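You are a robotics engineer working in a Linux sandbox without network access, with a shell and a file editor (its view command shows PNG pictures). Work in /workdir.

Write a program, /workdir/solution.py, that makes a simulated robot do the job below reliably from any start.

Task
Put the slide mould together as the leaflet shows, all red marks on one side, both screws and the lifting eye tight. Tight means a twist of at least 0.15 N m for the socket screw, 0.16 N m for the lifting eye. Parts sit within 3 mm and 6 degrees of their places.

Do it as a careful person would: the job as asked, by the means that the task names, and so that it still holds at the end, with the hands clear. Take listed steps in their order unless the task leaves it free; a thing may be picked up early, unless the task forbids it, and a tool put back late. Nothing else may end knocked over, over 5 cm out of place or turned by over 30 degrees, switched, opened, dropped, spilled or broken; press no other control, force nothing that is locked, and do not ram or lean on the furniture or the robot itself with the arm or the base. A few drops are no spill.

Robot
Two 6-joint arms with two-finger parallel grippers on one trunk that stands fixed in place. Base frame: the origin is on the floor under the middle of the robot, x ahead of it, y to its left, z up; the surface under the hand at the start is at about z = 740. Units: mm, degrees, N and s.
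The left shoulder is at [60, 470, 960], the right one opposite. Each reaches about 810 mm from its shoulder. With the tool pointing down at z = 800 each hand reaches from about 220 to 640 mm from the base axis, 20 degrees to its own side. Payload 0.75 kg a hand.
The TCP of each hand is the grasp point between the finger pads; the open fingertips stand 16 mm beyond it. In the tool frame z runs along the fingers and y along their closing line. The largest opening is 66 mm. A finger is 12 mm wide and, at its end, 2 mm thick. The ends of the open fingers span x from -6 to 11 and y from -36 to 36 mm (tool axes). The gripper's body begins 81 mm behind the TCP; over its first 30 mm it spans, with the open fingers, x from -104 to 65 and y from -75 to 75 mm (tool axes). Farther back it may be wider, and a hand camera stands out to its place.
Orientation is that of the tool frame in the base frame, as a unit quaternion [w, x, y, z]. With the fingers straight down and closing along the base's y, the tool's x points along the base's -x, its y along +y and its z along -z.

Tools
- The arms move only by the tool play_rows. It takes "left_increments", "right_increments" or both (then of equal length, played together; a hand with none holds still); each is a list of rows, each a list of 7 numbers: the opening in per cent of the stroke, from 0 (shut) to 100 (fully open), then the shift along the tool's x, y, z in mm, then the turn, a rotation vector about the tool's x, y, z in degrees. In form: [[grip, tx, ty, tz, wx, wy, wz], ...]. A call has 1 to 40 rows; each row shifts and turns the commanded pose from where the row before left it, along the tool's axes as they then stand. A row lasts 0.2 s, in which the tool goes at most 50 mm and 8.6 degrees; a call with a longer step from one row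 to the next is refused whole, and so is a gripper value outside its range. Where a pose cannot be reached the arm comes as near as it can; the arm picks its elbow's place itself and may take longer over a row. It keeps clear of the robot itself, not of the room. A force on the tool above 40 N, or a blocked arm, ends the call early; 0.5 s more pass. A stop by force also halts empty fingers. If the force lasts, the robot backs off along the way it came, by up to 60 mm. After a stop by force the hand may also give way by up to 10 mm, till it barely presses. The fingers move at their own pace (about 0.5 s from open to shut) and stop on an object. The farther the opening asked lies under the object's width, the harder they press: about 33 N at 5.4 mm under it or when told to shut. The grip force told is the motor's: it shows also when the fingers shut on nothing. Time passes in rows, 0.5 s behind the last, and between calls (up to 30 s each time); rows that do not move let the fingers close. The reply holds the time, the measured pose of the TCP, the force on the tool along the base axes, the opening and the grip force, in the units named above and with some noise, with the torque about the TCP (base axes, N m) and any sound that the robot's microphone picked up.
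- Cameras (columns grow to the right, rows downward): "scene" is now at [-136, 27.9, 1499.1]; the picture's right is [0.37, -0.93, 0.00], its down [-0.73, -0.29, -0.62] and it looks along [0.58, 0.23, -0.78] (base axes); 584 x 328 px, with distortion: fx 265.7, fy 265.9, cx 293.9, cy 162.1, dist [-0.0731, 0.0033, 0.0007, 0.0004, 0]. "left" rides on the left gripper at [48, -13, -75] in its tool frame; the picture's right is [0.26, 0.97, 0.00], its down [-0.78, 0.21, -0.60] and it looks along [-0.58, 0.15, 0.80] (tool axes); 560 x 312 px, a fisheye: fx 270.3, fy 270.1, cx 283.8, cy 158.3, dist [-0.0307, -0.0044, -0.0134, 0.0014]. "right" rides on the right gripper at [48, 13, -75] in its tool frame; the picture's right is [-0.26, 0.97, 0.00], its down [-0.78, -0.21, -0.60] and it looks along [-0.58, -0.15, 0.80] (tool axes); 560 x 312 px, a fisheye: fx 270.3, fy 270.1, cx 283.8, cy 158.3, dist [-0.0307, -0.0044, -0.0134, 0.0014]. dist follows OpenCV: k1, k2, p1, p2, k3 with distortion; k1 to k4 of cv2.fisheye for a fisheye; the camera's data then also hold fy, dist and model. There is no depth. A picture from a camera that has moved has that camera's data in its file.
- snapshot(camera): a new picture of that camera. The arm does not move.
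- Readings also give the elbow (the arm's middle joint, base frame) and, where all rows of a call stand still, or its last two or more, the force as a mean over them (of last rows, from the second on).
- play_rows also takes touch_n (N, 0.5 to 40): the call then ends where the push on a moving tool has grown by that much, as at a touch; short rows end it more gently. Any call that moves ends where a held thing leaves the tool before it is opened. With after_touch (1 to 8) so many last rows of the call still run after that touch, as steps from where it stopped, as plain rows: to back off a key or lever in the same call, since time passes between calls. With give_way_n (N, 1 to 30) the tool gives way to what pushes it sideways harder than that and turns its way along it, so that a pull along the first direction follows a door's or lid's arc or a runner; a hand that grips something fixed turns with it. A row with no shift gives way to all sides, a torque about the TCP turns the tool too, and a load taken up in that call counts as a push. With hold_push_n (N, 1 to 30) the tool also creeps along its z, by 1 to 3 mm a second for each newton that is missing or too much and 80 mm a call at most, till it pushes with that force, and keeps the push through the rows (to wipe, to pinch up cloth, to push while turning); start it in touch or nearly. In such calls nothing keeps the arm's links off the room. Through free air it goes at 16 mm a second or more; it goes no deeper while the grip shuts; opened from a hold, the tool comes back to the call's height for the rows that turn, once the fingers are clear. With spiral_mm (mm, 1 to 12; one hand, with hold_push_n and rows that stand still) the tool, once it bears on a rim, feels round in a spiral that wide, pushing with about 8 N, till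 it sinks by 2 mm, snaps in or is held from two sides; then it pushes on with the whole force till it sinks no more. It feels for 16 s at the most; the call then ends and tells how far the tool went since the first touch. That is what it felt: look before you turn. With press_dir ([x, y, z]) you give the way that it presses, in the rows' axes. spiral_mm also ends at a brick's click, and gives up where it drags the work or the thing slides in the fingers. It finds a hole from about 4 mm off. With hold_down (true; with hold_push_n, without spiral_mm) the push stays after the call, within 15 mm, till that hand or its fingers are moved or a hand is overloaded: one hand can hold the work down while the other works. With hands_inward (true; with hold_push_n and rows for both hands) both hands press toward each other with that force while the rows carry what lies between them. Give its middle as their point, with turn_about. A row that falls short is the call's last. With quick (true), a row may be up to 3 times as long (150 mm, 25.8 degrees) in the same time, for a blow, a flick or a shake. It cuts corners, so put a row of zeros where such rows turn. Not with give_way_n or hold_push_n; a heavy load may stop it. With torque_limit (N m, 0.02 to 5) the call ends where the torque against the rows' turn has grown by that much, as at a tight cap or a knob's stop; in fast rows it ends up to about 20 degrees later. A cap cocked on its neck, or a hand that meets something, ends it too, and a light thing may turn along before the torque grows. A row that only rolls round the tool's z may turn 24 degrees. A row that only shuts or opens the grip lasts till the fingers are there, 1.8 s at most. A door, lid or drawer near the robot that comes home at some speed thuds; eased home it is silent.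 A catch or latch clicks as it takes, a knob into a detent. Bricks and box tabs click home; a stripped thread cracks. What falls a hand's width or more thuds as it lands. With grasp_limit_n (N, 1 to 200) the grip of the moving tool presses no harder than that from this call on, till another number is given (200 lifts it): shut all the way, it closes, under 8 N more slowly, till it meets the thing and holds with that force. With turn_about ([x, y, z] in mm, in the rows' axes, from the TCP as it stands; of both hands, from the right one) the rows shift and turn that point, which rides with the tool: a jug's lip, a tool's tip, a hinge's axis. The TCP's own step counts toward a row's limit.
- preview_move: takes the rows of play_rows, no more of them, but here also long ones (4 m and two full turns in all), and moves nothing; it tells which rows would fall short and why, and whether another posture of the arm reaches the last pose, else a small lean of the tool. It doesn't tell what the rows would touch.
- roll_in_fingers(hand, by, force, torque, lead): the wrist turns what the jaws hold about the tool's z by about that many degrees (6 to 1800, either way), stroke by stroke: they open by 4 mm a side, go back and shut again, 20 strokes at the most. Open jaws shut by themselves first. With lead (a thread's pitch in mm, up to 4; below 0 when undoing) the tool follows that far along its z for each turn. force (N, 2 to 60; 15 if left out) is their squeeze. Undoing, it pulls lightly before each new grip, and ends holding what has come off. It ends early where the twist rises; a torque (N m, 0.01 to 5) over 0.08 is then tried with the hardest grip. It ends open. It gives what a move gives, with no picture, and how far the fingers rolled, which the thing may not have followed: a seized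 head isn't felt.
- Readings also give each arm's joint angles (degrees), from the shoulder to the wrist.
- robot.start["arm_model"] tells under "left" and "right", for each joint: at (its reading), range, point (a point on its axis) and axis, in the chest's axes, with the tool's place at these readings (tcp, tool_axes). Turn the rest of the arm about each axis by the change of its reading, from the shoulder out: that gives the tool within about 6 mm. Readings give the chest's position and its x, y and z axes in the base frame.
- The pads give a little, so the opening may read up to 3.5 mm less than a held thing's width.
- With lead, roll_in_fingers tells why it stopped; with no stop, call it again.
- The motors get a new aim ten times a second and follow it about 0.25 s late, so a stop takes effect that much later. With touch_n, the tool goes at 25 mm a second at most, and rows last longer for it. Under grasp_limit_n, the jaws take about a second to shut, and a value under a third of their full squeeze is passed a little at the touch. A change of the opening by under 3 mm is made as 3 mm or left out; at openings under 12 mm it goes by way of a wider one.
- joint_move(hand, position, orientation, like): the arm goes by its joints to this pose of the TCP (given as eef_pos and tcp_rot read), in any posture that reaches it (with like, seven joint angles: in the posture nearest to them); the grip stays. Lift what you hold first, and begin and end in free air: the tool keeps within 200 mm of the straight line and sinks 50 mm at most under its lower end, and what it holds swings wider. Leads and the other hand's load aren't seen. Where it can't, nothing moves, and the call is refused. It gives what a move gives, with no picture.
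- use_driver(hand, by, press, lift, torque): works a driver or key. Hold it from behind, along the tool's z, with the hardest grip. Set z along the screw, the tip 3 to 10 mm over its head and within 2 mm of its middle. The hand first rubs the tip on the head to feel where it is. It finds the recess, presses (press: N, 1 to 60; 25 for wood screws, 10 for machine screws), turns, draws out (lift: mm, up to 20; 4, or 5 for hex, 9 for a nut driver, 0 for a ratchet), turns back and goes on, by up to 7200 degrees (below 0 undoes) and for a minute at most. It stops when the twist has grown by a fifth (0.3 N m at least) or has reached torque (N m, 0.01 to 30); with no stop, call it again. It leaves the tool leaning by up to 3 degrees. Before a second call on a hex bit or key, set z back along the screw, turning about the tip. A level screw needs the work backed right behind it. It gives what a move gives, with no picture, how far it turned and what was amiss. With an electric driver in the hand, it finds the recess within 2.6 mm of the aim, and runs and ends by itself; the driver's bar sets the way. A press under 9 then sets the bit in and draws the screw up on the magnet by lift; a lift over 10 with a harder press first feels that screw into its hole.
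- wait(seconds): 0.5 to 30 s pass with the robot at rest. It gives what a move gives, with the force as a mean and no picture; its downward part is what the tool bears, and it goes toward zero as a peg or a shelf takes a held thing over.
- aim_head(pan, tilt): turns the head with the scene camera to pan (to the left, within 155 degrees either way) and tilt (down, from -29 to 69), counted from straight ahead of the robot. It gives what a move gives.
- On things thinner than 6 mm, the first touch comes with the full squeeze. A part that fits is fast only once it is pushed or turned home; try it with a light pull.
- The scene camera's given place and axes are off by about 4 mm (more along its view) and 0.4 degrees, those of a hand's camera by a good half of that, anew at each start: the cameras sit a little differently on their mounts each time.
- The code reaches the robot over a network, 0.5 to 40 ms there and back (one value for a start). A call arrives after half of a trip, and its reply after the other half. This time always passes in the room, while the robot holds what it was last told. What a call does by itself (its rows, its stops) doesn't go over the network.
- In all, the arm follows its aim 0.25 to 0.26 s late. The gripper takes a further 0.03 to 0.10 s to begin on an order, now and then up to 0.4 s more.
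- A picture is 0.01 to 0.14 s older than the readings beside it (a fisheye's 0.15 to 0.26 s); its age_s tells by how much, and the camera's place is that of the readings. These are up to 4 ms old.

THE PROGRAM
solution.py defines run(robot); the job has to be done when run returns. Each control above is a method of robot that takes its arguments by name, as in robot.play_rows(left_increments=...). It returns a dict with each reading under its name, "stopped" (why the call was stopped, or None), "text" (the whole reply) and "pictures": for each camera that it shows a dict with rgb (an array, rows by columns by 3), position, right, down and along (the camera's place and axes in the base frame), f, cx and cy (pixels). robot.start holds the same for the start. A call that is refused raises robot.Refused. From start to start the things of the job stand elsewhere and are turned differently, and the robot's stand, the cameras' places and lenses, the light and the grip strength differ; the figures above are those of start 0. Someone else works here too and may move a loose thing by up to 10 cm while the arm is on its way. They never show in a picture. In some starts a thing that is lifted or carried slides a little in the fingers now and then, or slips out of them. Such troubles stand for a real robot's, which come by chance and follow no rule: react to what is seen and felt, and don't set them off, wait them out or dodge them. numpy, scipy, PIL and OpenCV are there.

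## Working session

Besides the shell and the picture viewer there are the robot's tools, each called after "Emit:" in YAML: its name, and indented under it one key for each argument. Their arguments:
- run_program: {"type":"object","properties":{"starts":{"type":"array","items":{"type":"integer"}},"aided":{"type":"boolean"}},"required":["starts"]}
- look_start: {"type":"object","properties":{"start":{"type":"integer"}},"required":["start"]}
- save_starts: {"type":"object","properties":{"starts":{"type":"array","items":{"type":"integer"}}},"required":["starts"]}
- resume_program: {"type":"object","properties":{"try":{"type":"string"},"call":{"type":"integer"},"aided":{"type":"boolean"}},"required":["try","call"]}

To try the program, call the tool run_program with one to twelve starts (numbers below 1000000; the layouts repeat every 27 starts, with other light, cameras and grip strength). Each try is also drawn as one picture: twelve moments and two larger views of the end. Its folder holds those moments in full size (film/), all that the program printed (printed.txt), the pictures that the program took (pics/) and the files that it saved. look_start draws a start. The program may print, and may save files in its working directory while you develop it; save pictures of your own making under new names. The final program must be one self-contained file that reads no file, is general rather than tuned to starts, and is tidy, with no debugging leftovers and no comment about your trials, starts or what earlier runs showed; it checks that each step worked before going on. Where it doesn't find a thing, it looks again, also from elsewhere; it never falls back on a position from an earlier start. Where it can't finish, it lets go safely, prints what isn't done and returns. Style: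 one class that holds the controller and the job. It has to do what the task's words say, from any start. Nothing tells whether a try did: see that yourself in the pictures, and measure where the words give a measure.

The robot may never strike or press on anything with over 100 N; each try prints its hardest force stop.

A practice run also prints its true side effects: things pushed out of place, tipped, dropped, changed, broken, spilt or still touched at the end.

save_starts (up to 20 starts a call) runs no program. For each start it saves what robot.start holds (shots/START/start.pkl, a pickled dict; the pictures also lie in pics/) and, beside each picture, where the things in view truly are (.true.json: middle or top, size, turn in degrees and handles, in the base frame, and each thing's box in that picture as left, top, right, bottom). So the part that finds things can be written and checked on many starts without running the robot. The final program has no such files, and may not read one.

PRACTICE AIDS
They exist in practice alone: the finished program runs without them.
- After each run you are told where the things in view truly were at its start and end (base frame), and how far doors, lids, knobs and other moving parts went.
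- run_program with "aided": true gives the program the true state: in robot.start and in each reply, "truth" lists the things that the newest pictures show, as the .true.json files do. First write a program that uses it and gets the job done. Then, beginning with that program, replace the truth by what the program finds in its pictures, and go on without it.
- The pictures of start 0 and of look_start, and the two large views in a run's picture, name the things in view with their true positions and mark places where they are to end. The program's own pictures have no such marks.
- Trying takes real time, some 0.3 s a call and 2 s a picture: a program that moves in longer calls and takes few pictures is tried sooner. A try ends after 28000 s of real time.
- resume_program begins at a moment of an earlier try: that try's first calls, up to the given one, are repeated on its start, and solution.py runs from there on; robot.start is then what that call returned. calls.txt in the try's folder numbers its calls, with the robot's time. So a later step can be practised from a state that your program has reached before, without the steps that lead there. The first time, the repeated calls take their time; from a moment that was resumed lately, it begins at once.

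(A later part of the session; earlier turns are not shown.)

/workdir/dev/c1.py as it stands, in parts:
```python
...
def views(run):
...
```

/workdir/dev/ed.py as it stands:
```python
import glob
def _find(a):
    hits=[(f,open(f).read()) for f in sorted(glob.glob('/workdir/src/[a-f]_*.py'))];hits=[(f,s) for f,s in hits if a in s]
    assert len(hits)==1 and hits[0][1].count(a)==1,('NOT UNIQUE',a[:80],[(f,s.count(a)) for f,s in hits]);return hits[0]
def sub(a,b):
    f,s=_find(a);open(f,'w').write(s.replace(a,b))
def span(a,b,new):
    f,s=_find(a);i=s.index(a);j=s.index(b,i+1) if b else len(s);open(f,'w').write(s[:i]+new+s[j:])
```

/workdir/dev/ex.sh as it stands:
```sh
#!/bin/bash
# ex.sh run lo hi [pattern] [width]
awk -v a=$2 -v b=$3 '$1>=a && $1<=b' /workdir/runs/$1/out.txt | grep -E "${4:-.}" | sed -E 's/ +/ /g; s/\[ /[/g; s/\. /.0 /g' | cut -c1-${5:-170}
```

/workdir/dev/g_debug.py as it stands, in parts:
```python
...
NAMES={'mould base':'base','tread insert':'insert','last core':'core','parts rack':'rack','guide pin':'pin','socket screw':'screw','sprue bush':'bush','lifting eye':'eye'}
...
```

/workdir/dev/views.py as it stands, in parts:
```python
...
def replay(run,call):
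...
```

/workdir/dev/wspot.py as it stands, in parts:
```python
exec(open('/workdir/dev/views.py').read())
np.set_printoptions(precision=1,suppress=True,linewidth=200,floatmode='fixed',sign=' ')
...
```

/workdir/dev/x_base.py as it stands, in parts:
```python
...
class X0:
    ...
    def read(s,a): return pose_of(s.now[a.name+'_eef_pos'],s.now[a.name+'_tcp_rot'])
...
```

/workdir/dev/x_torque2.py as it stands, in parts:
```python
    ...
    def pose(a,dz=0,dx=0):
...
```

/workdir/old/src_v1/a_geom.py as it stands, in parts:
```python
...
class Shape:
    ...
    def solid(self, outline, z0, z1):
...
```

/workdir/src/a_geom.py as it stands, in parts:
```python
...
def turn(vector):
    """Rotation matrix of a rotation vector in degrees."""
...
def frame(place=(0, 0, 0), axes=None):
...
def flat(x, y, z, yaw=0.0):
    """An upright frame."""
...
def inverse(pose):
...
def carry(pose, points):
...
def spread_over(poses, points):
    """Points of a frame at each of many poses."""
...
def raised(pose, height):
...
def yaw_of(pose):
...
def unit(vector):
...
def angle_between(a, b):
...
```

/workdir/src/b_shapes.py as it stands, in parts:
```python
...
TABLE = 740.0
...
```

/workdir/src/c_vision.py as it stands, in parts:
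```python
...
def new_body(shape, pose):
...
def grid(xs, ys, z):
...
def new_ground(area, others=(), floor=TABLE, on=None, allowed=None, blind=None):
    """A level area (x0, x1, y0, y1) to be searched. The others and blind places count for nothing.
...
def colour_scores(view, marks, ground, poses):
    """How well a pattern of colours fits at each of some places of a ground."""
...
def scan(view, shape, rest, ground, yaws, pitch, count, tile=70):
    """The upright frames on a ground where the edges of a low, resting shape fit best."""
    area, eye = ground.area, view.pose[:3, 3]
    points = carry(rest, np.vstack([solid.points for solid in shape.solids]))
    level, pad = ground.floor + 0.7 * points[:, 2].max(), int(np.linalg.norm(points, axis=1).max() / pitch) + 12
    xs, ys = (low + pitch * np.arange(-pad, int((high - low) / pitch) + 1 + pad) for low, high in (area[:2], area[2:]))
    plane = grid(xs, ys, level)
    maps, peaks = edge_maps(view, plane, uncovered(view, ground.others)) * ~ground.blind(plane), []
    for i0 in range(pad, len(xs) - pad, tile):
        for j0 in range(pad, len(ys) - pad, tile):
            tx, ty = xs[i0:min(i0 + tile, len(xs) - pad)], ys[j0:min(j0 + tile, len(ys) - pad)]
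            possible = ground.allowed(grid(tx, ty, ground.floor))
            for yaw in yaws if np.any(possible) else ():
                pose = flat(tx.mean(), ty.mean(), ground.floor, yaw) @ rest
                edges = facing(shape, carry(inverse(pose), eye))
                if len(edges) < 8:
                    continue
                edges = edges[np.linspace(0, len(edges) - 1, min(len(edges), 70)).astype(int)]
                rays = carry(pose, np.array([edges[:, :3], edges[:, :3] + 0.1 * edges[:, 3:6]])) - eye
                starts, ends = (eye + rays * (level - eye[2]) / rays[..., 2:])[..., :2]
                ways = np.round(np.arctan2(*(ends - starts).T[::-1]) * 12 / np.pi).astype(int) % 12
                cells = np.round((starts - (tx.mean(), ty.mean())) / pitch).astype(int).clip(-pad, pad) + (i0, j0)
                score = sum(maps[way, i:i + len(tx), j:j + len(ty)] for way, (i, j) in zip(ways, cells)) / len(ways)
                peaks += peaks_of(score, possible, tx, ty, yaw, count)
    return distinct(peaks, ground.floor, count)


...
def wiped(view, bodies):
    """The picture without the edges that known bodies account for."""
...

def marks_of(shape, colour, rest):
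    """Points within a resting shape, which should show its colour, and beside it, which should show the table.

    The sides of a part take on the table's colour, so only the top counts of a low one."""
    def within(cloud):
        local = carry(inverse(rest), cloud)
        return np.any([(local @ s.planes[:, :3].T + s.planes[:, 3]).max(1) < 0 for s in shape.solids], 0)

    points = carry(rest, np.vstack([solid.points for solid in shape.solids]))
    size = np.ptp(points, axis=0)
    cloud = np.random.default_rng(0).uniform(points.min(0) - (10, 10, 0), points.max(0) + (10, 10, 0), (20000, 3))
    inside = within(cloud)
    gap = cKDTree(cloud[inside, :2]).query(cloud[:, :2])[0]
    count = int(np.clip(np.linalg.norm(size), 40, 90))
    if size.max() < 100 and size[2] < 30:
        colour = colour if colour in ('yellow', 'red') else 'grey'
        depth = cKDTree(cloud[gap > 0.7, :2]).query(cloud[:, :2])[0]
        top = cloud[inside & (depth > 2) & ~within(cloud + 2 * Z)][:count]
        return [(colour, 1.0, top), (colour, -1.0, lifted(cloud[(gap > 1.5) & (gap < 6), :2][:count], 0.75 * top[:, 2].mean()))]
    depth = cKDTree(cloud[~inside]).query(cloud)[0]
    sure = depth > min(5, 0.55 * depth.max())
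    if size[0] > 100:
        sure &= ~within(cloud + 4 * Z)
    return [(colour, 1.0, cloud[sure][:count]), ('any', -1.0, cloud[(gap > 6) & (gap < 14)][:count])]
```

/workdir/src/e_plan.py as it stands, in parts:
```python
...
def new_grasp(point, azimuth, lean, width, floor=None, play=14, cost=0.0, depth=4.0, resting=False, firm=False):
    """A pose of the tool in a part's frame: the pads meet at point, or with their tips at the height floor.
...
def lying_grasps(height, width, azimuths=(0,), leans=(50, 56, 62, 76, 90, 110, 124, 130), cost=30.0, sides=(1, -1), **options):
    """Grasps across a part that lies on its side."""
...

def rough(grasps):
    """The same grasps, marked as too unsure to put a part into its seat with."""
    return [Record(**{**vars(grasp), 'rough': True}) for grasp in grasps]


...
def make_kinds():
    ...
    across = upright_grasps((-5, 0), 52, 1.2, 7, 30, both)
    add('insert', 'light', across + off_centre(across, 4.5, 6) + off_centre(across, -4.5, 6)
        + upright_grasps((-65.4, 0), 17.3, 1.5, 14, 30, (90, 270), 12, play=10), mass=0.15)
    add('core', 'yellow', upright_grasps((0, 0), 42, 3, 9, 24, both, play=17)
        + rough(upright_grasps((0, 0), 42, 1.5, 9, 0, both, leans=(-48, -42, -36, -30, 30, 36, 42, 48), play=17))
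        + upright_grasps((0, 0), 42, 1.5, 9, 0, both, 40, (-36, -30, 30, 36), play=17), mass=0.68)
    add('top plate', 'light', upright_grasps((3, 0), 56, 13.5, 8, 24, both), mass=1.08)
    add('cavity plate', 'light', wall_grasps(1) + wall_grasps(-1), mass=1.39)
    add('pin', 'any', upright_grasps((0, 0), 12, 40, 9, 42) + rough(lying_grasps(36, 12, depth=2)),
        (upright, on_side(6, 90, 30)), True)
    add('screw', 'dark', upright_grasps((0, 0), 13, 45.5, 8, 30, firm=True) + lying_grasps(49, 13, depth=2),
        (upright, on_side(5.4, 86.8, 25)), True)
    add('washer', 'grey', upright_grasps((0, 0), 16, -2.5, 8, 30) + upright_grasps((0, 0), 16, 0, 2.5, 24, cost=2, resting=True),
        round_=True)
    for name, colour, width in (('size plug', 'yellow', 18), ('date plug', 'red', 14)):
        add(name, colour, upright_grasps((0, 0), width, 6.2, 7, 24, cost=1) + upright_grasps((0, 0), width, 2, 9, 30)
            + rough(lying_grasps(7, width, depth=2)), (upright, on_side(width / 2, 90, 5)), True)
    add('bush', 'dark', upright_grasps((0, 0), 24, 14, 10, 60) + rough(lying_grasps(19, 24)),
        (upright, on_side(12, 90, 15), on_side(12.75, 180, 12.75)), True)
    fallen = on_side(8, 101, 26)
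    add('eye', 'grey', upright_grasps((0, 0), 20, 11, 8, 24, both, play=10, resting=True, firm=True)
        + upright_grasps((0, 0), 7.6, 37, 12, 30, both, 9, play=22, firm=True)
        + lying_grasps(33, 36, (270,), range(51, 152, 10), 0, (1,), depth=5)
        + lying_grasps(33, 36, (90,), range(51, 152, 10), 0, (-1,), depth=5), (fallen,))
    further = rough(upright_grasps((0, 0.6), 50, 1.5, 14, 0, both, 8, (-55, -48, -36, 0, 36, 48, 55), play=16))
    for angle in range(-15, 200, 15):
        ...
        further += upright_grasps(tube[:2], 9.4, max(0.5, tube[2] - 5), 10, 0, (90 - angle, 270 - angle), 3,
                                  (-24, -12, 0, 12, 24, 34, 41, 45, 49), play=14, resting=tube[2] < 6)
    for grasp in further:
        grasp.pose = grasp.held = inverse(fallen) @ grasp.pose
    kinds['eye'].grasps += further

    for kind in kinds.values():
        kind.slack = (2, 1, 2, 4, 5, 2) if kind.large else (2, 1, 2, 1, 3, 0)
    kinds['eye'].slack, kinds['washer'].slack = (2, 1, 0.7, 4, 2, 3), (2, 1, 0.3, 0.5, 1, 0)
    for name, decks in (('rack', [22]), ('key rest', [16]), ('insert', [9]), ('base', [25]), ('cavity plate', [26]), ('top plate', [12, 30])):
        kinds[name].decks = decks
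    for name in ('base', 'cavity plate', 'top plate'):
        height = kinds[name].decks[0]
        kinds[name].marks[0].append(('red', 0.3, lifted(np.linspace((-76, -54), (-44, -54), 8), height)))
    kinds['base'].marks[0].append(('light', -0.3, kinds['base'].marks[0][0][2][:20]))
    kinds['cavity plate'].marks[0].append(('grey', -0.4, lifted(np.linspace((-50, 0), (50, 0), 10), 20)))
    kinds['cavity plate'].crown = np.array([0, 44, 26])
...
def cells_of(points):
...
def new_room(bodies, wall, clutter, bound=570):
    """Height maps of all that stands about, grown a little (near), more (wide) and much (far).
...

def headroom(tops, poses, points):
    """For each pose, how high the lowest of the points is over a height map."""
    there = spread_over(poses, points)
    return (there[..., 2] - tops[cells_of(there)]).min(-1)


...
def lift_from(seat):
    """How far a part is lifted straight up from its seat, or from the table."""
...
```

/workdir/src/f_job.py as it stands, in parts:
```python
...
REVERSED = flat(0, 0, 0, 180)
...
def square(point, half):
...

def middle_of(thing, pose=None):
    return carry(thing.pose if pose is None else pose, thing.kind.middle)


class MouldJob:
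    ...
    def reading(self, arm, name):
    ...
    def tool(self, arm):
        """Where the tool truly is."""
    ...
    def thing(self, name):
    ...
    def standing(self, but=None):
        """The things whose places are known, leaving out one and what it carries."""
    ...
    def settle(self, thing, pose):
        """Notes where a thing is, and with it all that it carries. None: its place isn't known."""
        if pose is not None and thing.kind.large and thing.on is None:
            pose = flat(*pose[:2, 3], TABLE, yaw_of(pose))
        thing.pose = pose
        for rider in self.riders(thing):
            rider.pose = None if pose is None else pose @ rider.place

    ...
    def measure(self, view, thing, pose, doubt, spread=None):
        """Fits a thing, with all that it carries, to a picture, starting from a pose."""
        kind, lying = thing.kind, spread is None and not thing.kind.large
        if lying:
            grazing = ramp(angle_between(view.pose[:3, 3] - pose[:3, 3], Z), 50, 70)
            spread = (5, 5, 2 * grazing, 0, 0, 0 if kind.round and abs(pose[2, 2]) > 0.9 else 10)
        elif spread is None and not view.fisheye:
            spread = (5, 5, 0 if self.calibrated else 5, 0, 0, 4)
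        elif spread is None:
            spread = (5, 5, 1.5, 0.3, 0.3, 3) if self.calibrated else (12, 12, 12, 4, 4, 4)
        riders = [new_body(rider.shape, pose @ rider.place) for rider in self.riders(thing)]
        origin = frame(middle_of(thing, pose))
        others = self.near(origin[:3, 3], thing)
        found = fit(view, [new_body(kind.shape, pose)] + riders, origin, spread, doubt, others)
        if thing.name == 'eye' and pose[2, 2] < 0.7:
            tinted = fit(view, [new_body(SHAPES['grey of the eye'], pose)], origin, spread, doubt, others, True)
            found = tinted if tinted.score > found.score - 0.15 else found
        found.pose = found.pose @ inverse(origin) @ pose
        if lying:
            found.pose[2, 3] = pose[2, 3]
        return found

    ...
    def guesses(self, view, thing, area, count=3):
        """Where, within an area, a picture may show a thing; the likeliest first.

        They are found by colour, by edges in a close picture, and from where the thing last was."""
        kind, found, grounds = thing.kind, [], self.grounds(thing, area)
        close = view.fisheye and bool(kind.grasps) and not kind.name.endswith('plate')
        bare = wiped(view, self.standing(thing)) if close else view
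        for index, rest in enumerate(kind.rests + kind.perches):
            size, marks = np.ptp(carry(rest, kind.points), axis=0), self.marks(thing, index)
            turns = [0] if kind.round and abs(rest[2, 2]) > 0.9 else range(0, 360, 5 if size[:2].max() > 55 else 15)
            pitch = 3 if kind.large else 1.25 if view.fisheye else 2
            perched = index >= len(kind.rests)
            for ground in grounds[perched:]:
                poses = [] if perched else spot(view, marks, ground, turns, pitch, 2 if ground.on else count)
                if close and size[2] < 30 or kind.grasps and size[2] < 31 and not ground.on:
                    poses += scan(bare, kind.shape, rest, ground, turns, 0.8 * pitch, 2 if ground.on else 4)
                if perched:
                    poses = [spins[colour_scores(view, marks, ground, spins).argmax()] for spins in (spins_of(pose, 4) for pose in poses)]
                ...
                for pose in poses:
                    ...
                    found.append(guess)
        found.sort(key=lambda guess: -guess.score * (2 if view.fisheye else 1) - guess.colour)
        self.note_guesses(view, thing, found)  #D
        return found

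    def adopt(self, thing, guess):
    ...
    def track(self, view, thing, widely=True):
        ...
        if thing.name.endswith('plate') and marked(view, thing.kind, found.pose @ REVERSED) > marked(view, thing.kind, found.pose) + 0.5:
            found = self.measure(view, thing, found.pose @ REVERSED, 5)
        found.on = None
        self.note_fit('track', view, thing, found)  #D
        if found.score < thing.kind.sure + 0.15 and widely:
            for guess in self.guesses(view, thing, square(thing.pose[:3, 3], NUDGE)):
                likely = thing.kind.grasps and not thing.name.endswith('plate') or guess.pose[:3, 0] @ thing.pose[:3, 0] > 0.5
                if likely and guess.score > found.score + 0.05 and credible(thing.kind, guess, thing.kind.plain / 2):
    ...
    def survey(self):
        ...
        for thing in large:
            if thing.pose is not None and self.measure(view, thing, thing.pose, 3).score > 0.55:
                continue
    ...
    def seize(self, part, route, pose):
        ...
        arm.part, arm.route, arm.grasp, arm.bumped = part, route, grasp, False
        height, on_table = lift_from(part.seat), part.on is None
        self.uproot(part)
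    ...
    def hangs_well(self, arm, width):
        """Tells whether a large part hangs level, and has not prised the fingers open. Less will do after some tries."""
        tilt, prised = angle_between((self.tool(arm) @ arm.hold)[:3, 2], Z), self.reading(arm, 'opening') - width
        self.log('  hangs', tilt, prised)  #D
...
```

```bash
cd /workdir; grep -h "left the tool" runs/0[34]*/calls.txt | head -5 | cut -c1-250; python3 - <<'E'
import pickle,glob
for d in sorted(glob.glob('/workdir/runs/0[34]*/log.pkl')):
    if '041_' in d: continue
    try: L=pickle.load(open(d,'rb'))
    except Exception as e: continue
    if not isinstance(L,dict): continue
    o=[]
    for i,c in enumerate(L['calls']):
        r=c[2]
        if 'left the tool' in str(r.get('stopped')): o.append((i+1,c[0],round(r['time_s'])))
    if o: print(d.split('/')[3],o)
E
```

```text
030_start11 [(300, 'play_rows', 503)]
031_start4 [(386, 'play_rows', 637)]
033_start0 [(598, 'play_rows', 950)]
033_start13 [(116, 'play_rows', 210)]
033_start18 [(95, 'play_rows', 183)]
033_start19 [(89, 'play_rows', 168)]
035_start0 [(238, 'play_rows', 387), (437, 'play_rows', 688)]
035_start13 [(398, 'play_rows', 650)]
035_start18 [(423, 'play_rows', 671), (444, 'play_rows', 702), (471, 'play_rows', 748), (528, 'play_rows', 836)]
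035_start2 [(515, 'play_rows', 891)]
035_start5 [(445, 'play_rows', 724)]
035_start9 [(649, 'play_rows', 1048)]
036_start11 [(138, 'play_rows', 247)]
036_start21 [(1126, 'play_rows', 1677)]
036_start3 [(944, 'play_rows', 1526), (1344, 'play_rows', 2244), (1350, 'play_rows', 2262), (1356, 'play_rows', 2281), (1367, 'play_rows', 2318), (1378, 'play_rows', 2353), (1384, 'play_rows', 2371), (1390, 'play_rows', 2392), (1396, 'play_rows', 2411), (1402, 'play_rows', 2431), (1408, 'play_rows', 2450), (1414, 'play_rows', 2470), (1420, 'play_rows', 2490), (1436, 'play_rows', 2520), (1442, 'play_rows', 2539), (1448, 'play_rows', 2558), (1454, 'play_rows', 2577), (1460, 'play_rows', 2597), (1466, 'play_rows', 2616), (1472, 'play_rows', 2633), (1478, 'play_rows', 2651), (1484, 'play_rows', 2671), (1490, 'play_rows', 2690), (1496, 'play_rows', 2711), (1502, 'play_rows', 2730), (1508, 'play_rows', 2750), (1514, 'play_rows', 2770), (1520, 'play_rows', 2790), (1526, 'play_rows', 2811), (1532, 'play_rows', 2831), (1538, 'play_rows', 2851), (1544, 'play_rows', 2868), (1550, 'play_rows', 2886), (1556, 'play_rows', 2906), (1562, 'play_rows', 2926), (1568, 'play_rows', 2946)]
036_start7 [(505, 'play_rows', 780)]
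036_start8 [(676, 'play_rows', 1022)]
037_start0 [(814, 'play_rows', 1418)]
037_start17 [(381, 'play_rows', 617)]
037_start21 [(674, 'play_rows', 1151), (793, 'play_rows', 1343), (825, 'play_rows', 1399)]
037_start25 [(894, 'play_rows', 1508)]
037_start3 [(1421, 'play_rows', 2515)]
037_start5 [(571, 'play_rows', 875)]
039_start0 [(196, 'play_rows', 319), (228, 'play_rows', 376)]
039_start21 [(83, 'play_rows', 148), (110, 'play_rows', 189), (208, 'play_rows', 350), (355, 'play_rows', 590)]
039_start25 [(157, 'play_rows', 278), (441, 'play_rows', 740)]
039_start3 [(280, 'play_rows', 464), (307, 'play_rows', 505), (427, 'play_rows', 703), (514, 'play_rows', 844), (588, 'play_rows', 963)]
039_start7 [(178, 'play_rows', 316), (313, 'play_rows', 542), (371, 'play_rows', 644)]
040_start0 [(117, 'play_rows', 195), (298, 'play_rows', 472)]
040_start13 [(263, 'play_rows', 433)]
040_start17 [(267, 'play_rows', 452)]
040_start21 [(292, 'play_rows', 483), (469, 'play_rows', 764), (522, 'play_rows', 844)]
040_start25 [(173, 'play_rows', 292), (387, 'play_rows', 639), (598, 'play_rows', 977)]
040_start3 [(90, 'play_rows', 159), (252, 'play_rows', 417)]
043_start71 [(624, 'play_rows', 1212)]
044_start3 [(810, 'play_rows', 1408)]
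045_start0 [(239, 'play_rows', 422), (256, 'play_rows', 453), (405, 'play_rows', 670)]
045_start18 [(79, 'play_rows', 168), (99, 'play_rows', 202), (116, 'play_rows', 227)]
045_start21 [(99, 'play_rows', 197), (191, 'play_rows', 323), (311, 'play_rows', 500), (448, 'play_rows', 713), (1071, 'joint_move', 1818), (1079, 'joint_move', 1827)]
045_start69 [(122, 'play_rows', 253), (123, 'joint_move', 254), (148, 'play_rows', 291), (231, 'play_rows', 430)]
045_start71 [(806, 'play_rows', 1379), (812, 'play_rows', 1386), (847, 'joint_move', 1444), (1071, 'joint_move', 1796), (1077, 'joint_move', 1804), (1088, 'joint_move', 1814), (1116, 'play_rows', 1846)]
045_start73 [(599, 'joint_move', 1028), (674, 'play_rows', 1156), (2384, 'play_rows', 3198), (2546, 'joint_move', 3364), (4052, 'joint_move', 4912), (4914, 'joint_move', 5795), (5796, 'joint_move', 6716), (6033, 'joint_move', 6970), (6069, 'joint_move', 7008), (6365, 'joint_move', 7330), (6451, 'joint_move', 7416)]
046_start18 [(68, 'play_rows', 128), (89, 'play_rows', 162), (105, 'play_rows', 190), (121, 'play_rows', 219), (144, 'play_rows', 257), (238, 'play_rows', 421), (262, 'play_rows', 460), (313, 'play_rows', 538)]
046_start62 [(68, 'play_rows', 128), (126, 'play_rows', 230), (142, 'play_rows', 258), (170, 'play_rows', 302)]
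046_start69 [(71, 'play_rows', 128), (94, 'play_rows', 165), (134, 'play_rows', 233), (157, 'play_rows', 271), (180, 'play_rows', 308), (203, 'play_rows', 346), (226, 'play_rows', 383), (242, 'play_rows', 411), (265, 'play_rows', 447), (281, 'play_rows', 475), (316, 'play_rows', 531)]
046_start71 [(73, 'play_rows', 134), (89, 'play_rows', 161), (110, 'play_rows', 197), (126, 'play_rows', 224), (150, 'play_rows', 263), (171, 'play_rows', 298), (195, 'play_rows', 338), (211, 'play_rows', 365), (240, 'play_rows', 410), (256, 'play_rows', 439), (272, 'play_rows', 467), (303, 'play_rows', 520), (332, 'play_rows', 565)]
047_start13 [(65, 'play_rows', 127), (85, 'play_rows', 166), (126, 'play_rows', 245), (158, 'play_rows', 299), (178, 'play_rows', 336), (213, 'play_rows', 388), (249, 'play_rows', 451), (268, 'play_rows', 480), (304, 'play_rows', 548), (321, 'play_rows', 574), (388, 'play_rows', 676), (407, 'play_rows', 711), (459, 'play_rows', 806), (476, 'play_rows', 831), (511, 'play_rows', 891), (530, 'play_rows', 921), (531, 'joint_move', 922), (546, 'play_rows', 944), (561, 'play_rows', 965), (635, 'play_rows', 1088), (651, 'play_rows', 1119), (667, 'play_rows', 1143), (686, 'play_rows', 1177), (717, 'play_rows', 1228), (751, 'play_rows', 1284), (825, 'play_rows', 1415), (857, 'play_rows', 1464), (893, 'play_rows', 1528)]
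047_start18 [(63, 'play_rows', 124), (99, 'play_rows', 178), (120, 'play_rows', 209), (135, 'play_rows', 237), (153, 'play_rows', 265), (172, 'play_rows', 294), (189, 'play_rows', 323), (253, 'play_rows', 428), (284, 'play_rows', 478), (302, 'play_rows', 505), (320, 'play_rows', 533), (338, 'play_rows', 565), (368, 'play_rows', 616), (383, 'play_rows', 642), (401, 'play_rows', 670), (473, 'play_rows', 798), (493, 'play_rows', 835), (519, 'play_rows', 896), (542, 'play_rows', 931)]
047_start25 [(60, 'play_rows', 119), (77, 'play_rows', 150), (92, 'play_rows', 178), (145, 'play_rows', 264), (194, 'play_rows', 345), (213, 'play_rows', 373), (228, 'play_rows', 395), (248, 'play_rows', 433), (267, 'play_rows', 461), (283, 'play_rows', 484), (323, 'play_rows', 544), (356, 'play_rows', 599), (376, 'play_rows', 636), (396, 'play_rows', 666), (415, 'play_rows', 696), (434, 'play_rows', 731), (451, 'play_rows', 756)]
047_start4 [(60, 'play_rows', 117), (76, 'play_rows', 139), (92, 'play_rows', 161), (137, 'play_rows', 229), (153, 'play_rows', 250), (169, 'play_rows', 280), (185, 'play_rows', 309), (221, 'play_rows', 376), (237, 'play_rows', 398), (272, 'play_rows', 448), (288, 'play_rows', 476), (304, 'play_rows', 499), (320, 'play_rows', 528), (336, 'play_rows', 557), (353, 'play_rows', 586), (369, 'play_rows', 609), (389, 'play_rows', 645), (409, 'play_rows', 675), (444, 'play_rows', 731), (463, 'play_rows', 760), (479, 'play_rows', 784), (497, 'play_rows', 811), (532, 'play_rows', 868), (551, 'play_rows', 897), (567, 'play_rows', 919), (583, 'play_rows', 948), (599, 'play_rows', 970), (634, 'play_rows', 1020), (654, 'play_rows', 1057), (670, 'play_rows', 1086), (705, 'play_rows', 1136), (720, 'play_rows', 1157), (736, 'play_rows', 1186), (771, 'play_rows', 1237), (786, 'play_rows',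 1258), (802, 'play_rows', 1286), (818, 'play_rows', 1315), (834, 'play_rows', 1344), (889, 'play_rows', 1428)]
047_start6 [(62, 'play_rows', 125), (78, 'play_rows', 149), (95, 'play_rows', 174), (110, 'play_rows', 202), (129, 'play_rows', 231), (169, 'play_rows', 287), (184, 'play_rows', 307), (199, 'play_rows', 336), (214, 'play_rows', 363), (231, 'play_rows', 394), (246, 'play_rows', 416), (261, 'play_rows', 438), (276, 'play_rows', 467), (325, 'play_rows', 540), (342, 'play_rows', 572), (357, 'play_rows', 595), (374, 'play_rows', 621), (389, 'play_rows', 643), (423, 'play_rows', 685), (438, 'play_rows', 707), (453, 'play_rows', 734), (470, 'play_rows', 765), (485, 'play_rows', 793), (500, 'play_rows', 814), (536, 'play_rows', 868), (551, 'play_rows', 895), (567, 'play_rows', 925), (582, 'play_rows', 946), (599, 'play_rows', 971), (618, 'play_rows', 1002), (633, 'play_rows', 1030), (648, 'play_rows', 1058), (683, 'play_rows', 1110), (702, 'play_rows', 1146), (717, 'play_rows', 1173), (732, 'play_rows', 1195), (749, 'play_rows', 1221), (768, 'play_rows', 1250), (783, 'play_rows', 1278), (803, 'play_rows', 1315), (837, 'play_rows', 1370)]
047_start9 [(63, 'play_rows', 124), (79, 'play_rows', 146), (95, 'play_rows', 170), (111, 'play_rows', 193), (130, 'play_rows', 227), (146, 'play_rows', 252), (162, 'play_rows', 276), (178, 'play_rows', 305), (212, 'play_rows', 360), (228, 'play_rows', 384), (244, 'play_rows', 414), (279, 'play_rows', 459), (299, 'play_rows', 490), (315, 'play_rows', 519), (331, 'play_rows', 543), (347, 'play_rows', 566), (402, 'play_rows', 657), (422, 'play_rows', 693), (438, 'play_rows', 717), (454, 'play_rows', 746), (470, 'play_rows', 776), (486, 'play_rows', 806), (521, 'play_rows', 865), (537, 'play_rows', 893), (554, 'play_rows', 924), (570, 'play_rows',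 948), (588, 'play_rows', 982), (609, 'play_rows', 1021), (644, 'play_rows', 1078), (660, 'play_rows', 1108), (676, 'play_rows', 1137), (712, 'play_rows', 1201), (728, 'play_rows', 1224), (744, 'play_rows', 1247), (779, 'play_rows', 1300), (795, 'play_rows', 1323), (812, 'play_rows', 1349), (828, 'play_rows', 1377), (848, 'play_rows', 1409), (864, 'play_rows', 1438)]
048_start100 [(1148, 'play_rows', 1771)]
048_start101 [(572, 'play_rows', 918), (713, 'play_rows', 1222), (1045, 'joint_move', 1797)]
048_start18 [(101, 'play_rows', 208)]
048_start85 [(971, 'play_rows', 1618)]
048_start87 [(522, 'play_rows', 809), (825, 'joint_move', 1344)]
```

```bash
cd /workdir; for f in uncovered wiped visible fit distinct; do sed -n "/^def $f(/,/^def /p" src/c_vision.py | sed '$d' | grep -v '^$'; done; sed -n '/^def spread_over/,/^def /p;/^def flat/,/^def /p' src/a_geom.py | grep -v '^$'; sed -n 78,112p dev/g_debug.py | cut -c1-200
```

```text
def uncovered(view, bodies):
    """A picture that is 1 where none of the bodies or screens shows, and 0 elsewhere."""
    mask = np.zeros(view.size, np.uint8)
    for body in list(bodies) + screens_in(view):
        local = inverse(view.pose) @ body.pose
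        for solid in body.shape.solids:
            points = carry(local, solid.points)
            if (points[:, 2] > 0).any():
                pixels = project(view, points[points[:, 2] > 0]).round().astype(np.int32)
                cv2.fillConvexPoly(mask, cv2.convexHull(pixels), 1)
    return (1 - cv2.dilate(mask, np.ones((5, 5)))).astype(np.float32)
def wiped(view, bodies):
    """The picture without the edges that known bodies account for."""
    keep = np.ones(view.size, np.uint8)
    for body in bodies:
        rings = new_body(Record(**{**vars(body.shape), 'rods': []}), body.pose)
        _, pixels, normals = trace(view, body.pose, visible(view, rings, bodies))
        half = 3 * view.data['f'] / np.linalg.norm(body.pose[:3, 3] - view.pose[:3, 3])
        for pixel, along in zip(pixels, half * normals[:, ::-1] * (1, -1)):
            cv2.line(keep, *(tuple(int(value) for value in (pixel + sign * along).round()) for sign in (-1, 1)), 0, 3)
    return Record(**{**vars(view), 'slopes': [slope * keep[..., None] for slope in view.slopes]})
def visible(view, body, bodies):
    """The edges of a body that the picture shows."""
    edges = facing(body.shape, carry(inverse(body.pose), view.pose[:3, 3]))
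    edges = edges[in_picture(view, project(view, carry(inverse(view.pose) @ body.pose, edges[:, :3])))]
    points = carry(body.pose, edges[:, :3])
    good = past_trunk(view, points)
    for others, margin in ((bodies, 0), (screens_in(view), 0.9)):
        for other in others:
            back = inverse(other.pose)
            eye, there = carry(back, view.pose[:3, 3]), carry(back, points)
            there = there + 0.8 * unit(eye - there)
            for solid in other.shape.solids:
                good &= ~blocked(eye, there, solid.planes, -0.35 if other is body else margin)
    return edges[good]
def fit(view, bodies, origin, spread, doubt, others=(), tinted=False):
    """Moves bodies, as one, till their edges agree with the picture; they may be off by about doubt (mm).
    spread (mm, degrees) bounds the move along the axes of origin, a frame that goes with them. Gives where
    origin then is, the share of edges found (in all, and for each body) and how firmly they hold it there."""
    spread = np.array(spread, float)
    free = spread > 0
    distance = np.mean([np.linalg.norm(body.pose[:3, 3] - view.pose[:3, 3]) for body in bodies])
    first = np.clip(doubt * view.data['f'] / distance, 1.2, 16)
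    widths = np.r_[np.geomspace(first, 0.8, int(4 + 2.5 * np.log(first))), 0.8]
    places = [inverse(origin) @ body.pose for body in bodies]
    total = np.zeros(6)
    for index, width in enumerate(widths):
        now = [new_body(body.shape, origin @ place) for body, place in zip(bodies, places)]
        if index % 4 == 0:
            edges = [visible(view, body, now + list(others)) for body in now]
        firmness, pull, scores = np.zeros((6, 6)), np.zeros(6), []
        for body, place, rows in zip(now, places, edges):
            if not len(rows):
                scores.append(0.0)
                continue
            points, pixels, normals = trace(view, body.pose, rows)
            offsets, strength = match(view.tint_slopes if tinted else view.slopes, pixels, normals, rows[:, 6], width)
            near = max(0.8, 0.45 * view.data['f'] / distance)
            scores.append(float(np.mean(np.minimum(1, 2 * strength) * np.exp(-0.5 * (offsets / near) ** 2))))
            weights = strength / (1 + (offsets / (0.7 * width)) ** 2) ** 2 / (0.8 * width + 0.2) ** 2
            gain = np.stack([((project(view, points + 0.05 * axis) - pixels) * normals).sum(1) / 0.05
                             for axis in np.eye(3)], 1) @ view.pose[:3, :3].T @ origin[:3, :3]
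            slope = np.c_[gain, np.radians(np.cross(carry(place, rows[:, :3]), gain))] * free
            firmness += slope.T @ (slope * weights[:, None])
            pull += slope.T @ (weights * offsets)
        prior = np.diag(1 / np.where(free, spread, 1) ** 2)
        step = np.linalg.solve(firmness + prior, pull - prior @ total) * free
        total += step
        origin = moved(origin, step)
    seen = [len(rows) for rows in edges]
    return Record(pose=origin, score=np.dot(scores, seen) / max(10, sum(seen)), scores=scores, seen=seen,
                  firmness=firmness)
def distinct(peaks, floor, count):
    """Upright frames at the best of the peaks that differ from each other."""
    best = []
    for _, x, y, yaw in sorted(peaks, reverse=True):
        pose = flat(x, y, floor, yaw)
        if len(best) < count and all(np.linalg.norm(pose[:3, 3] - other[:3, 3]) > 12
                                     or angle_between(pose[:3, 0], other[:3, 0]) > 35 for other in best):
            best.append(pose)
    return best
def flat(x, y, z, yaw=0.0):
    """An upright frame."""
    return frame((x, y, z), turn(Z * yaw))
def inverse(pose):
def spread_over(poses, points):
    """Points of a frame at each of many poses."""
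    return np.asarray(points) @ np.swapaxes(poses[..., :3, :3], -1, -2) + poses[..., None, :3, 3]
def moved(pose, step):
MAXTROUBLE,STOPAFTER,STROKELOOK,DROP,DROPONLY=6,None,False,0,None
_call,_glide,_assemble=MouldJob.call,MouldJob.glide,MouldJob.assemble;RNG=np.random.default_rng();DBG.free=False;DBG.dropped=0
MAXCALLS=2600
def call(s,tool,**o):
    if len(DBG.calls)>MAXCALLS: DBG.summary.append('MAXCALLS');raise SystemExit
    arm=tool=='play_rows' and next(a for a in s.arms if a.name+'_increments' in o)
    if arm and DROP and DBG.free and arm.part and DBG.dropped<1 and (not DROPONLY or arm.part.name in DROPONLY):
        key=arm.name+'_increments';rows=o[key]
        for k,r in enumerate(rows):
            if RNG.random()<np.linalg.norm(r[1:4])/DROP*{'pin':.5,'cavity plate':2,'top plate':2}.get(arm.part.name,1):
                rows=[[100*min(66,arm.grasp.width+10)/66 if i>=k else r[0],*r[1:]] for i,r in enumerate(rows[:k+2])]
                reply=_call(s,tool,**{**o,key:rows});DBG.dropped+=1;s.log('INJECTED',arm.part.name,(s.tool(arm)@arm.hold)[:3,3].round())
                return dict(reply,stopped='it left the tool')
    return _call(s,tool,**o)
def glide(s,arm,path,free=True,**o):
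    DBG.free=free
    try: return _glide(s,arm,path,free,**o)
    finally: DBG.free=False
def assemble(s,name,seat):
    DBG.trouble=DBG.dropped=0
    try: _assemble(s,name,seat)
    except (Skip,RuntimeError):
        DBG.summary.append('SKIP '+name);s.log('SKIP',name)
        if KINDS[name].large or not DROP: raise KeyboardInterrupt
        L=[t for t in s.things if t.name==name and not t.done];max(L,key=lambda t:(t.last is not None)+len(t.tried)).done=True
        for a in s.arms:
            if a.part: s.lay_down(a)
        s.recover()
MouldJob.call,MouldJob.glide,MouldJob.assemble=call,glide,assemble
def run(robot):
    s=MouldJob(robot);t=time.process_time()
    try: s.run()
    except (KeyboardInterrupt,SystemExit): pass
    except Exception: s.log(traceback.format_exc());print('CRASH',traceback.format_exc()[-300:])
    finally:
```

```bash
cd /workdir; python3 - <<'E'
exec(open('/workdir/dev/ed.py').read())
# --- end-to-end grasps
sub('''def rough(grasps):''','''def endwise(length, depth):
    """Grasps from end to end of a round part that lies on its side, for where it has rolled against something."""
    grasps = [new_grasp((0, 0, 0), 0, 0, length, play=20, cost=40 + 2 * abs(aside), depth=depth) for aside in (0, 3, -3)]
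    for grasp, aside in zip(grasps, (0, 3, -3)):
        grasp.pose = grasp.held = frame((aside, 0, length / 2), turn(X * 90)) @ grasp.pose
    return grasps


def rough(grasps):''')
sub("""rough(lying_grasps(36, 12, depth=2)),""","""rough(lying_grasps(36, 12, depth=2) + endwise(63, 2)),""")
sub("""firm=True) + lying_grasps(49, 13, depth=2),""","""firm=True) + lying_grasps(49, 13, depth=2) + endwise(53, 2),""")
sub("""+ rough(lying_grasps(7, width, depth=2)),""","""+ rough(lying_grasps(7, width, depth=2) + endwise(10, 2)),""")
sub("""rough(lying_grasps(19, 24)),""","""rough(lying_grasps(19, 24) + endwise(25.5, 4)),""")
# --- propped parts
sub('''def headroom(tops, poses, points):''','''def come_to_rest(tops, kind, pose):
    """How a part that is let down from an upright pose comes to rest on a height map."""
    heights, arms = tops[cells_of(carry(pose, kind.underside))], kind.underside[:, :2] - kind.middle[:2]
    plane = linprog((0, 0, 1), -np.c_[arms, np.ones(len(arms))], -heights, bounds=[(-0.8, 0.8)] * 2 + [(None, None)]).x
    normal, middle = unit(np.r_[-plane[:2], 1]), kind.middle * (1, 1, 0)
    tilt = turn(unit(np.cross(Z, normal) + 1e-9 * X) * angle_between(normal, Z))
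    return raised(pose, plane[2] - pose[2, 3]) @ frame(middle, tilt) @ frame(-middle)


def headroom(tops, poses, points):''')
sub("""    kinds['eye'].slack, kinds['washer'].slack =""","""    for kind in (kind for kind in kinds.values() if kind.large):
        low, high = kind.points.min(0), kind.points.max(0)
        points = grid(*(np.linspace(a + 1, b - 1, int((b - a) / 7)) for a, b in zip(low[:2], high[:2])), 1).reshape(-1, 3)
        kind.underside = points[within(kind.shape, points)]
    kinds['eye'].slack, kinds['washer'].slack =""")
span("""    def within(cloud):
        local""","""    points = carry(rest, np.vstack""","")
sub("""    inside = within(cloud)
""","""    inside = within(resting, cloud)
""")
sub("~within(cloud + 2 * Z)","~within(resting, cloud + 2 * Z)")
sub("~within(cloud + 4 * Z)","~within(resting, cloud + 4 * Z)")
sub("""    points = carry(rest, np.vstack([solid.points for solid in shape.solids]))
    size""","""    resting, points = new_body(shape, rest), carry(rest, np.vstack([solid.points for solid in shape.solids]))
    size""")
sub("within(kind.shape, points)","within(new_body(kind.shape, np.eye(4)), points)")
sub('''def marks_of(shape, colour, rest):''','''def within(body, points):
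    """Tells for each point whether it lies inside a body."""
    local = carry(inverse(body.pose), points)
    return np.any([(local @ solid.planes[:, :3].T + solid.planes[:, 3]).max(1) < 0 for solid in body.shape.solids], 0)


def marks_of(shape, colour, rest):''')
sub('''def middle_of(thing, pose=None):''','''def propped(thing, pose):
    """Tells whether a large thing at a pose would be off the table, with no level place under it."""
    height = pose[2, 3] - TABLE
    return thing.kind.large and thing.on is None and height > (4 if angle_between(pose[:3, 2], Z) > 1.5 else 8)


def middle_of(thing, pose=None):''')
sub("""        if pose is not None and thing.kind.large and thing.on is None:
""","""        if pose is not None and thing.kind.large and thing.on is None and not (self.ready and propped(thing, pose)):
""")
sub("""        elif spread is None:
            spread = (5, 5, 1.5, 0.3, 0.3, 3) if self.calibrated else (12, 12, 12, 4, 4, 4)
""","""        elif spread is None and self.ready and propped(thing, pose):
            spread = (6, 6, 5, 4, 4, 4)
        elif spread is None:
            spread = (5, 5, 1.5, 0.3, 0.3, 3) if self.calibrated else (12, 12, 12, 4, 4, 4)
""")
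sub("""        found.sort(key=lambda guess: -guess.score * (2 if view.fisheye else 1) - guess.colour)
        self.note_guesses(view, thing, found)  #D
        return found
""","""        if kind.large and kind.grasps and view.fisheye and thing.last is not None:
            found += self.proppings(bare, thing, area)
        found.sort(key=lambda guess: -guess.score * (2 if view.fisheye else 1) - guess.colour)
        self.note_guesses(view, thing, found)  #D
        return found

    def proppings(self, view, thing, area):
        \"\"\"Where, within an area, a picture may show a large part that has fallen partly onto other things.\"\"\"
        kind, others = thing.kind, self.standing(thing)
        tops, marks, found = new_room(others, self.wall, self.clutter).near, kind.marks[0], []

        def colours(poses):
            return (colour_scores(view, marks[:1], new_ground(area), poses)
                    + colour_scores(view, marks[1:2], new_ground(area, others), poses))

        places = grid(np.arange(*area[:2], 8), np.arange(*area[2:], 8), 0).reshape(-1, 3)
        poses = np.repeat([flat(0, 0, 0, yaw_of(thing.last) + yaw) for yaw in range(-60, 61, 6)], len(places), 0)
        poses[:, :3, 3] = np.tile(places, (21, 1))
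        poses[:, 2, 3] = (TABLE + tops[cells_of(spread_over(poses, kind.underside[::3]))].max(1)) / 2
        poses = poses[poses[:, 2, 3] > TABLE + 2]
        poses = np.array([come_to_rest(tops, kind, pose) for pose in poses[np.argsort(-colours(poses))[:250]]] or [thing.last])
        while len(poses) and len(found) < 8:
            start = poses[colours(poses).argmax()]
            poses = poses[np.abs(spread_over(poses, kind.points) - carry(start, kind.points)).max((1, 2)) > 14]
            guess = self.measure(view, thing, self.measure(view, thing, start, 10, (8, 8, 8, 6, 6, 6)).pose, 4, (4,) * 6)
            guess.colour, guess.on = colours(guess.pose[None])[0], None
            found.append(guess)
        return [guess for guess in found if guess.pose[2, 3] > TABLE + 4]
""")
sub("""            if thing.pose is not None and self.measure(view, thing, thing.pose, 3).score > 0.55:""","""            if thing.pose is not None and (propped(thing, thing.pose) or self.measure(view, thing, thing.pose, 3).score > 0.55):""")
sub("height, on_table = lift_from(part.seat), part.on is None","height, on_table = lift_from(part.seat), part.on is None and not propped(part, part.pose)")
sub("""        tilt, prised = angle_between((self.tool(arm) @ arm.hold)[:3, 2], Z), self.reading(arm, 'opening') - width""",
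"""        tilt, prised = angle_between((arm.grasp.held @ arm.hold)[:3, 2], Z), self.reading(arm, 'opening') - width""")
sub('''"""Tells whether a large part hangs level, and''','''"""Tells whether a large part hangs as it was gripped, and''')
# --- pin's direction
sub("""            found = self.measure(view, thing, found.pose @ REVERSED, 5)
""","""            found = self.measure(view, thing, found.pose @ REVERSED, 5)
        if thing.name == 'pin' and widely and found.pose[2, 2] < 0.5:
            other = self.measure(view, thing, found.pose @ frame(2 * thing.kind.middle, turn(180 * Y)), 2)
            self.log('  pin ends', found.score, other.score)  #D
            found = other if other.score > found.score + 0.015 else found
""")
E
sed -n 1,14p src/a_geom.py; sed -n '/^def grid/,/^def /p' src/*.py; bash dev/ex.sh 048_start18 98 130 'TROUBLE|guesses insert|LOST' 230 | head; grep -H "INJECTED [ict]" runs/041_*/out.txt | cut -c1-100
```

```text
from types import SimpleNamespace as Record

import cv2
import numpy as np
from scipy.interpolate import CubicSpline
from scipy.optimize import least_squares
from scipy.spatial import ConvexHull, cKDTree
from scipy.spatial.transform import Rotation

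# ---------------------------------------------------------------- frames

X, Y, Z = np.eye(3)


def grid(xs, ys, z):
    return np.stack([*np.meshgrid(xs, ys, indexing='ij'), np.full((len(xs), len(ys)), float(z))], -1)


def new_ground(area, others=(), floor=TABLE, on=None, allowed=None, blind=None):
102 TROUBLE the insert slipped out of the fingers
115 guesses insert hand (394,50 -59 e62 c26) (388,50 117 e35 c56) (391,51 112 e25 c56) (382,60 117 e22 c57) (385,57 -68 e22 c51) dT [-0.9 -5.0 ] yaw 2 tilt 25 foot -4(0)
119 guesses insert hand (395,54 -60 e40 c40) (413,23 118 e23 c41) (413,18 133 e12 c53) (396,28 93 e11 c55) (383,26 85 e9 c55) dT [0.5 -1.8] yaw 1 tilt 25 foot -4(0)
119 guesses insert scene (396,53 -63 e61 c65) (398,53 -60 e68 c55) (396,53 115 e49 c50) (389,51 -72 e37 c60) (390,49 118 e23 c70) dT [1.1 -2.5] yaw -1 tilt 25 foot -4(0)
122 guesses insert hand (432,105 -58 e49 c-4) (443,320 170 e5 c50) (430,310 119 e3 c50) (467,331 4 e6 c14) (475,304 -40 e10 c0) dT [38.0 49.8] yaw 3 tilt 25 foot -4(0)
125 guesses insert hand (346,456 95 e32 c-1) (358,506 174 e3 c47) (352,489 154 e2 c50) (321,450 79 e13 c2) (432,104 -57 e15 c-2) dT [-48.3 400.2] yaw 157 tilt 25 foot -4(0)
128 guesses insert hand (394,52 -59 e26 c61) (410,23 110 e25 c36) (416,0 109 e11 c61) (398,-6 79 e11 c57) (410,49 -96 e10 c56) dT [-0.5 -3.9] yaw 2 tilt 25 foot -4(0)
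runs/041_start54/out.txt:575 INJECTED top plate [468. 374. 794.]
runs/041_start58/out.txt:896 INJECTED cavity plate [441. 318. 862.]
runs/041_start59/out.txt:669 INJECTED cavity plate [388. 317. 885.]
runs/041_start62/out.txt:673 INJECTED top plate [496. 500. 860.]
runs/041_start67/out.txt:460 INJECTED cavity plate [305. 439. 837.]
runs/041_start69/out.txt:891 INJECTED cavity plate [383. 450. 844.]
runs/041_start73/out.txt:591 INJECTED top plate [471. 444. 827.]
runs/041_start75/out.txt:193 INJECTED insert [ 277. -113.  893.]
```

```bash
cd /workdir; sed -i 's/^from scipy.optimize import least_squares/from scipy.optimize import least_squares, linprog/' src/a_geom.py; for r in 54:575 58:896 59:669 62:673 67:460 69:891 73:591 75:193; do s=${r%:*}; c=${r#*:}; echo "== $s"; bash dev/ex.sh 041_start$s $c $((c+25)) 'guesses (top|cav|ins).* hand|track (top|cav|ins)' 400 | sed -E 's/\) \(.*\) dT/) dT/' | head -3; done; cat dev/g_debug.py | grep -n "def note_view" -A6 | cut -c1-260;  cat dev/g_debug.py | grep -n "def dT\|def truth" -A8 | cut -c1-220
```

```text
== 54
582 track top plate 0.82 [338] [-0.3 1.44 -0.12 -0.06 -0.02 -0.11] dT [-1.2 1.4] yaw 0 tilt 0 foot 0(0)
586 track top plate 0.85 [197] [0.26 0.04 -0.16 -0.03 -0.06 0.14] dT [-1.1 1.2] yaw 0 tilt 0 foot 0(0)
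== 58
903 guesses cavity plate hand (573,464 177 e19 c21) dT [154.1 113.0 ] yaw -89 tilt 18 foot 0(0)
906 guesses cavity plate hand (589,48 90 e14 c33) dT [170.3 -302.9] yaw -176 tilt 18 foot 0(0)
909 guesses cavity plate hand (595,178 90 e18 c48) dT [176.7 -172.6] yaw -176 tilt 18 foot 0(0)
== 59
676 track cavity plate 0.17 [339] [-1.54 -3.01 1.66 0.0 0.12 0.13] dT [9.2 6.3] yaw 0 tilt 3 foot 0(1)
676 guesses cavity plate hand (383,364 -122 e34 c35) dT [6.4 8.6] yaw 1 tilt 3 foot 0(1)
679 track cavity plate 0.37 [313] [5.69 -1.71 2.32 0.13 0.0 -0.07] dT [6.2 -0.3] yaw 0 tilt 3 foot 0(2)
== 62
680 track top plate 0.79 [358] [-2.15 3.83 0.15 0.09 -0.03 -0.14] dT [6.5 -10.5] yaw 0 tilt 0 foot 0(0)
684 track top plate 0.84 [217] [0.12 0.29 -0.06 0.07 -0.03 -0.11] dT [6.8 -10.6] yaw 0 tilt 0 foot 0(0)
== 67
467 track cavity plate 0.89 [339] [-2.39 2.32 0.61 0.01 0.22 0.19] dT [5.9 0.6] yaw 0 tilt 0 foot 0(0)
471 track cavity plate 0.92 [216] [-0.31 1.12 -0.04 0.15 0.17 -0.06] dT [6.9 1.0 ] yaw 0 tilt 0 foot 0(0)
== 69
898 guesses cavity plate hand (518,522 161 e22 c11) dT [160.6 38.9] yaw -95 tilt 5 foot 0(0)
901 guesses cavity plate hand (567,411 93 e25 c49) dT [209.0 -72.3] yaw -163 tilt 5 foot 0(0)
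904 guesses cavity plate hand (573,260 95 e14 c46) dT [215.7 -223.7] yaw -161 tilt 5 foot 0(0)
== 73
598 track top plate 0.89 [342] [-0.57 1.89 0.11 -0.07 0.23 0.07] dT [-6.6 2.6] yaw 0 tilt 0 foot 0(0)
602 track top plate 0.84 [208] [0.35 0.03 0.33 -0.12 0.29 -0.05] dT [-6.5 2.3] yaw 0 tilt 0 foot 0(0)
== 75
200 guesses insert hand (266,-139 -88 e59 c75) dT [3.0 3.] yaw 1 tilt 10 foot -2(2)
204 guesses insert hand (264,-139 -87 e60 c49) dT [0.9 3.4] yaw 2 tilt 10 foot -2(0)
209 guesses insert hand (265,-140 -88 e44 c78) dT [1.7 2.3] yaw 1 tilt 10 foot -2(0)
```

```bash
cd /workdir; cat > /tmp/p.py <<'E'
exec(open('dev/views.py').read())
for run,name,drop,calls in (('048_start18','insert',101,(115,119,128)),('041_start58','cavity plate',896,(903,)),('041_start59','cavity plate',669,(676,679)),('041_start69','cavity plate',891,(898,)),('041_start75','insert',193,(200,204,209)),('041_start67','cavity plate',460,(467,)),('041_start62','top plate',673,(680,))):
  for c in calls:
    s,v=replay(run,c);s.ready=True;t=s.thing(name);T=[x for x in s.V['T'] if NAMES.get(x['name'],x['name'])==name]
    if not T: print(run,c,'no truth');continue
    T=T[0];t.pose=None;t.last=flat(T['centre'][0]+20,T['centre'][1]-15,800,T['yaw']+12)
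    t0=time.time();G=s.proppings(v if 'plate' in name else wiped(v,s.standing(t)),t,square(t.last[:3,3],150));G.sort(key=lambda g:-2*g.score-g.colour)
    print(run,c,T['centre'],T['yaw'],T.get('tilt'),'|',' '.join('(%d,%d,%d y%d t%d e%d c%d)'%(*middle_of(t,g.pose),yaw_of(g.pose),angle_between(g.pose[:3,2],Z),g.score*100,g.colour*100) for g in G[:4]),round(time.time()-t0,1),flush=True)
E
python3 /tmp/p.py
```

```text
Traceback (most recent call last):
  File "/tmp/p.py", line 4, in <module>
    s,v=replay(run,c);s.ready=True;t=s.thing(name);T=[x for x in s.V['T'] if NAMES.get(x['name'],x['name'])==name]
                                                                                       ~^^^^^^^^
TypeError: string indices must be integers, not 'str'
```

```bash
cd /workdir; python3 - <<'E'
exec(open('dev/views.py').read())
s,v=replay('048_start18',115);T=s.V['T'];print(type(T),list(T)[:12]);k=[k for k in T if 'insert' in k][0];print(T[k])
E
```

```text
<class 'dict'> ['base', 'insert', 'pin', 'cavity plate', 'core', 'top plate', 'bush', 'washer', 'screw', 'eye', 'hex key']
[{'name': 'tread insert', 'centre': [395.0, 56.0, 756.0], 'size': [150.0, 59.0, 9.0], 'yaw': -62.0, 'tilt': 25, 'foot_top_z': [736.0, 775.0]}]
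```

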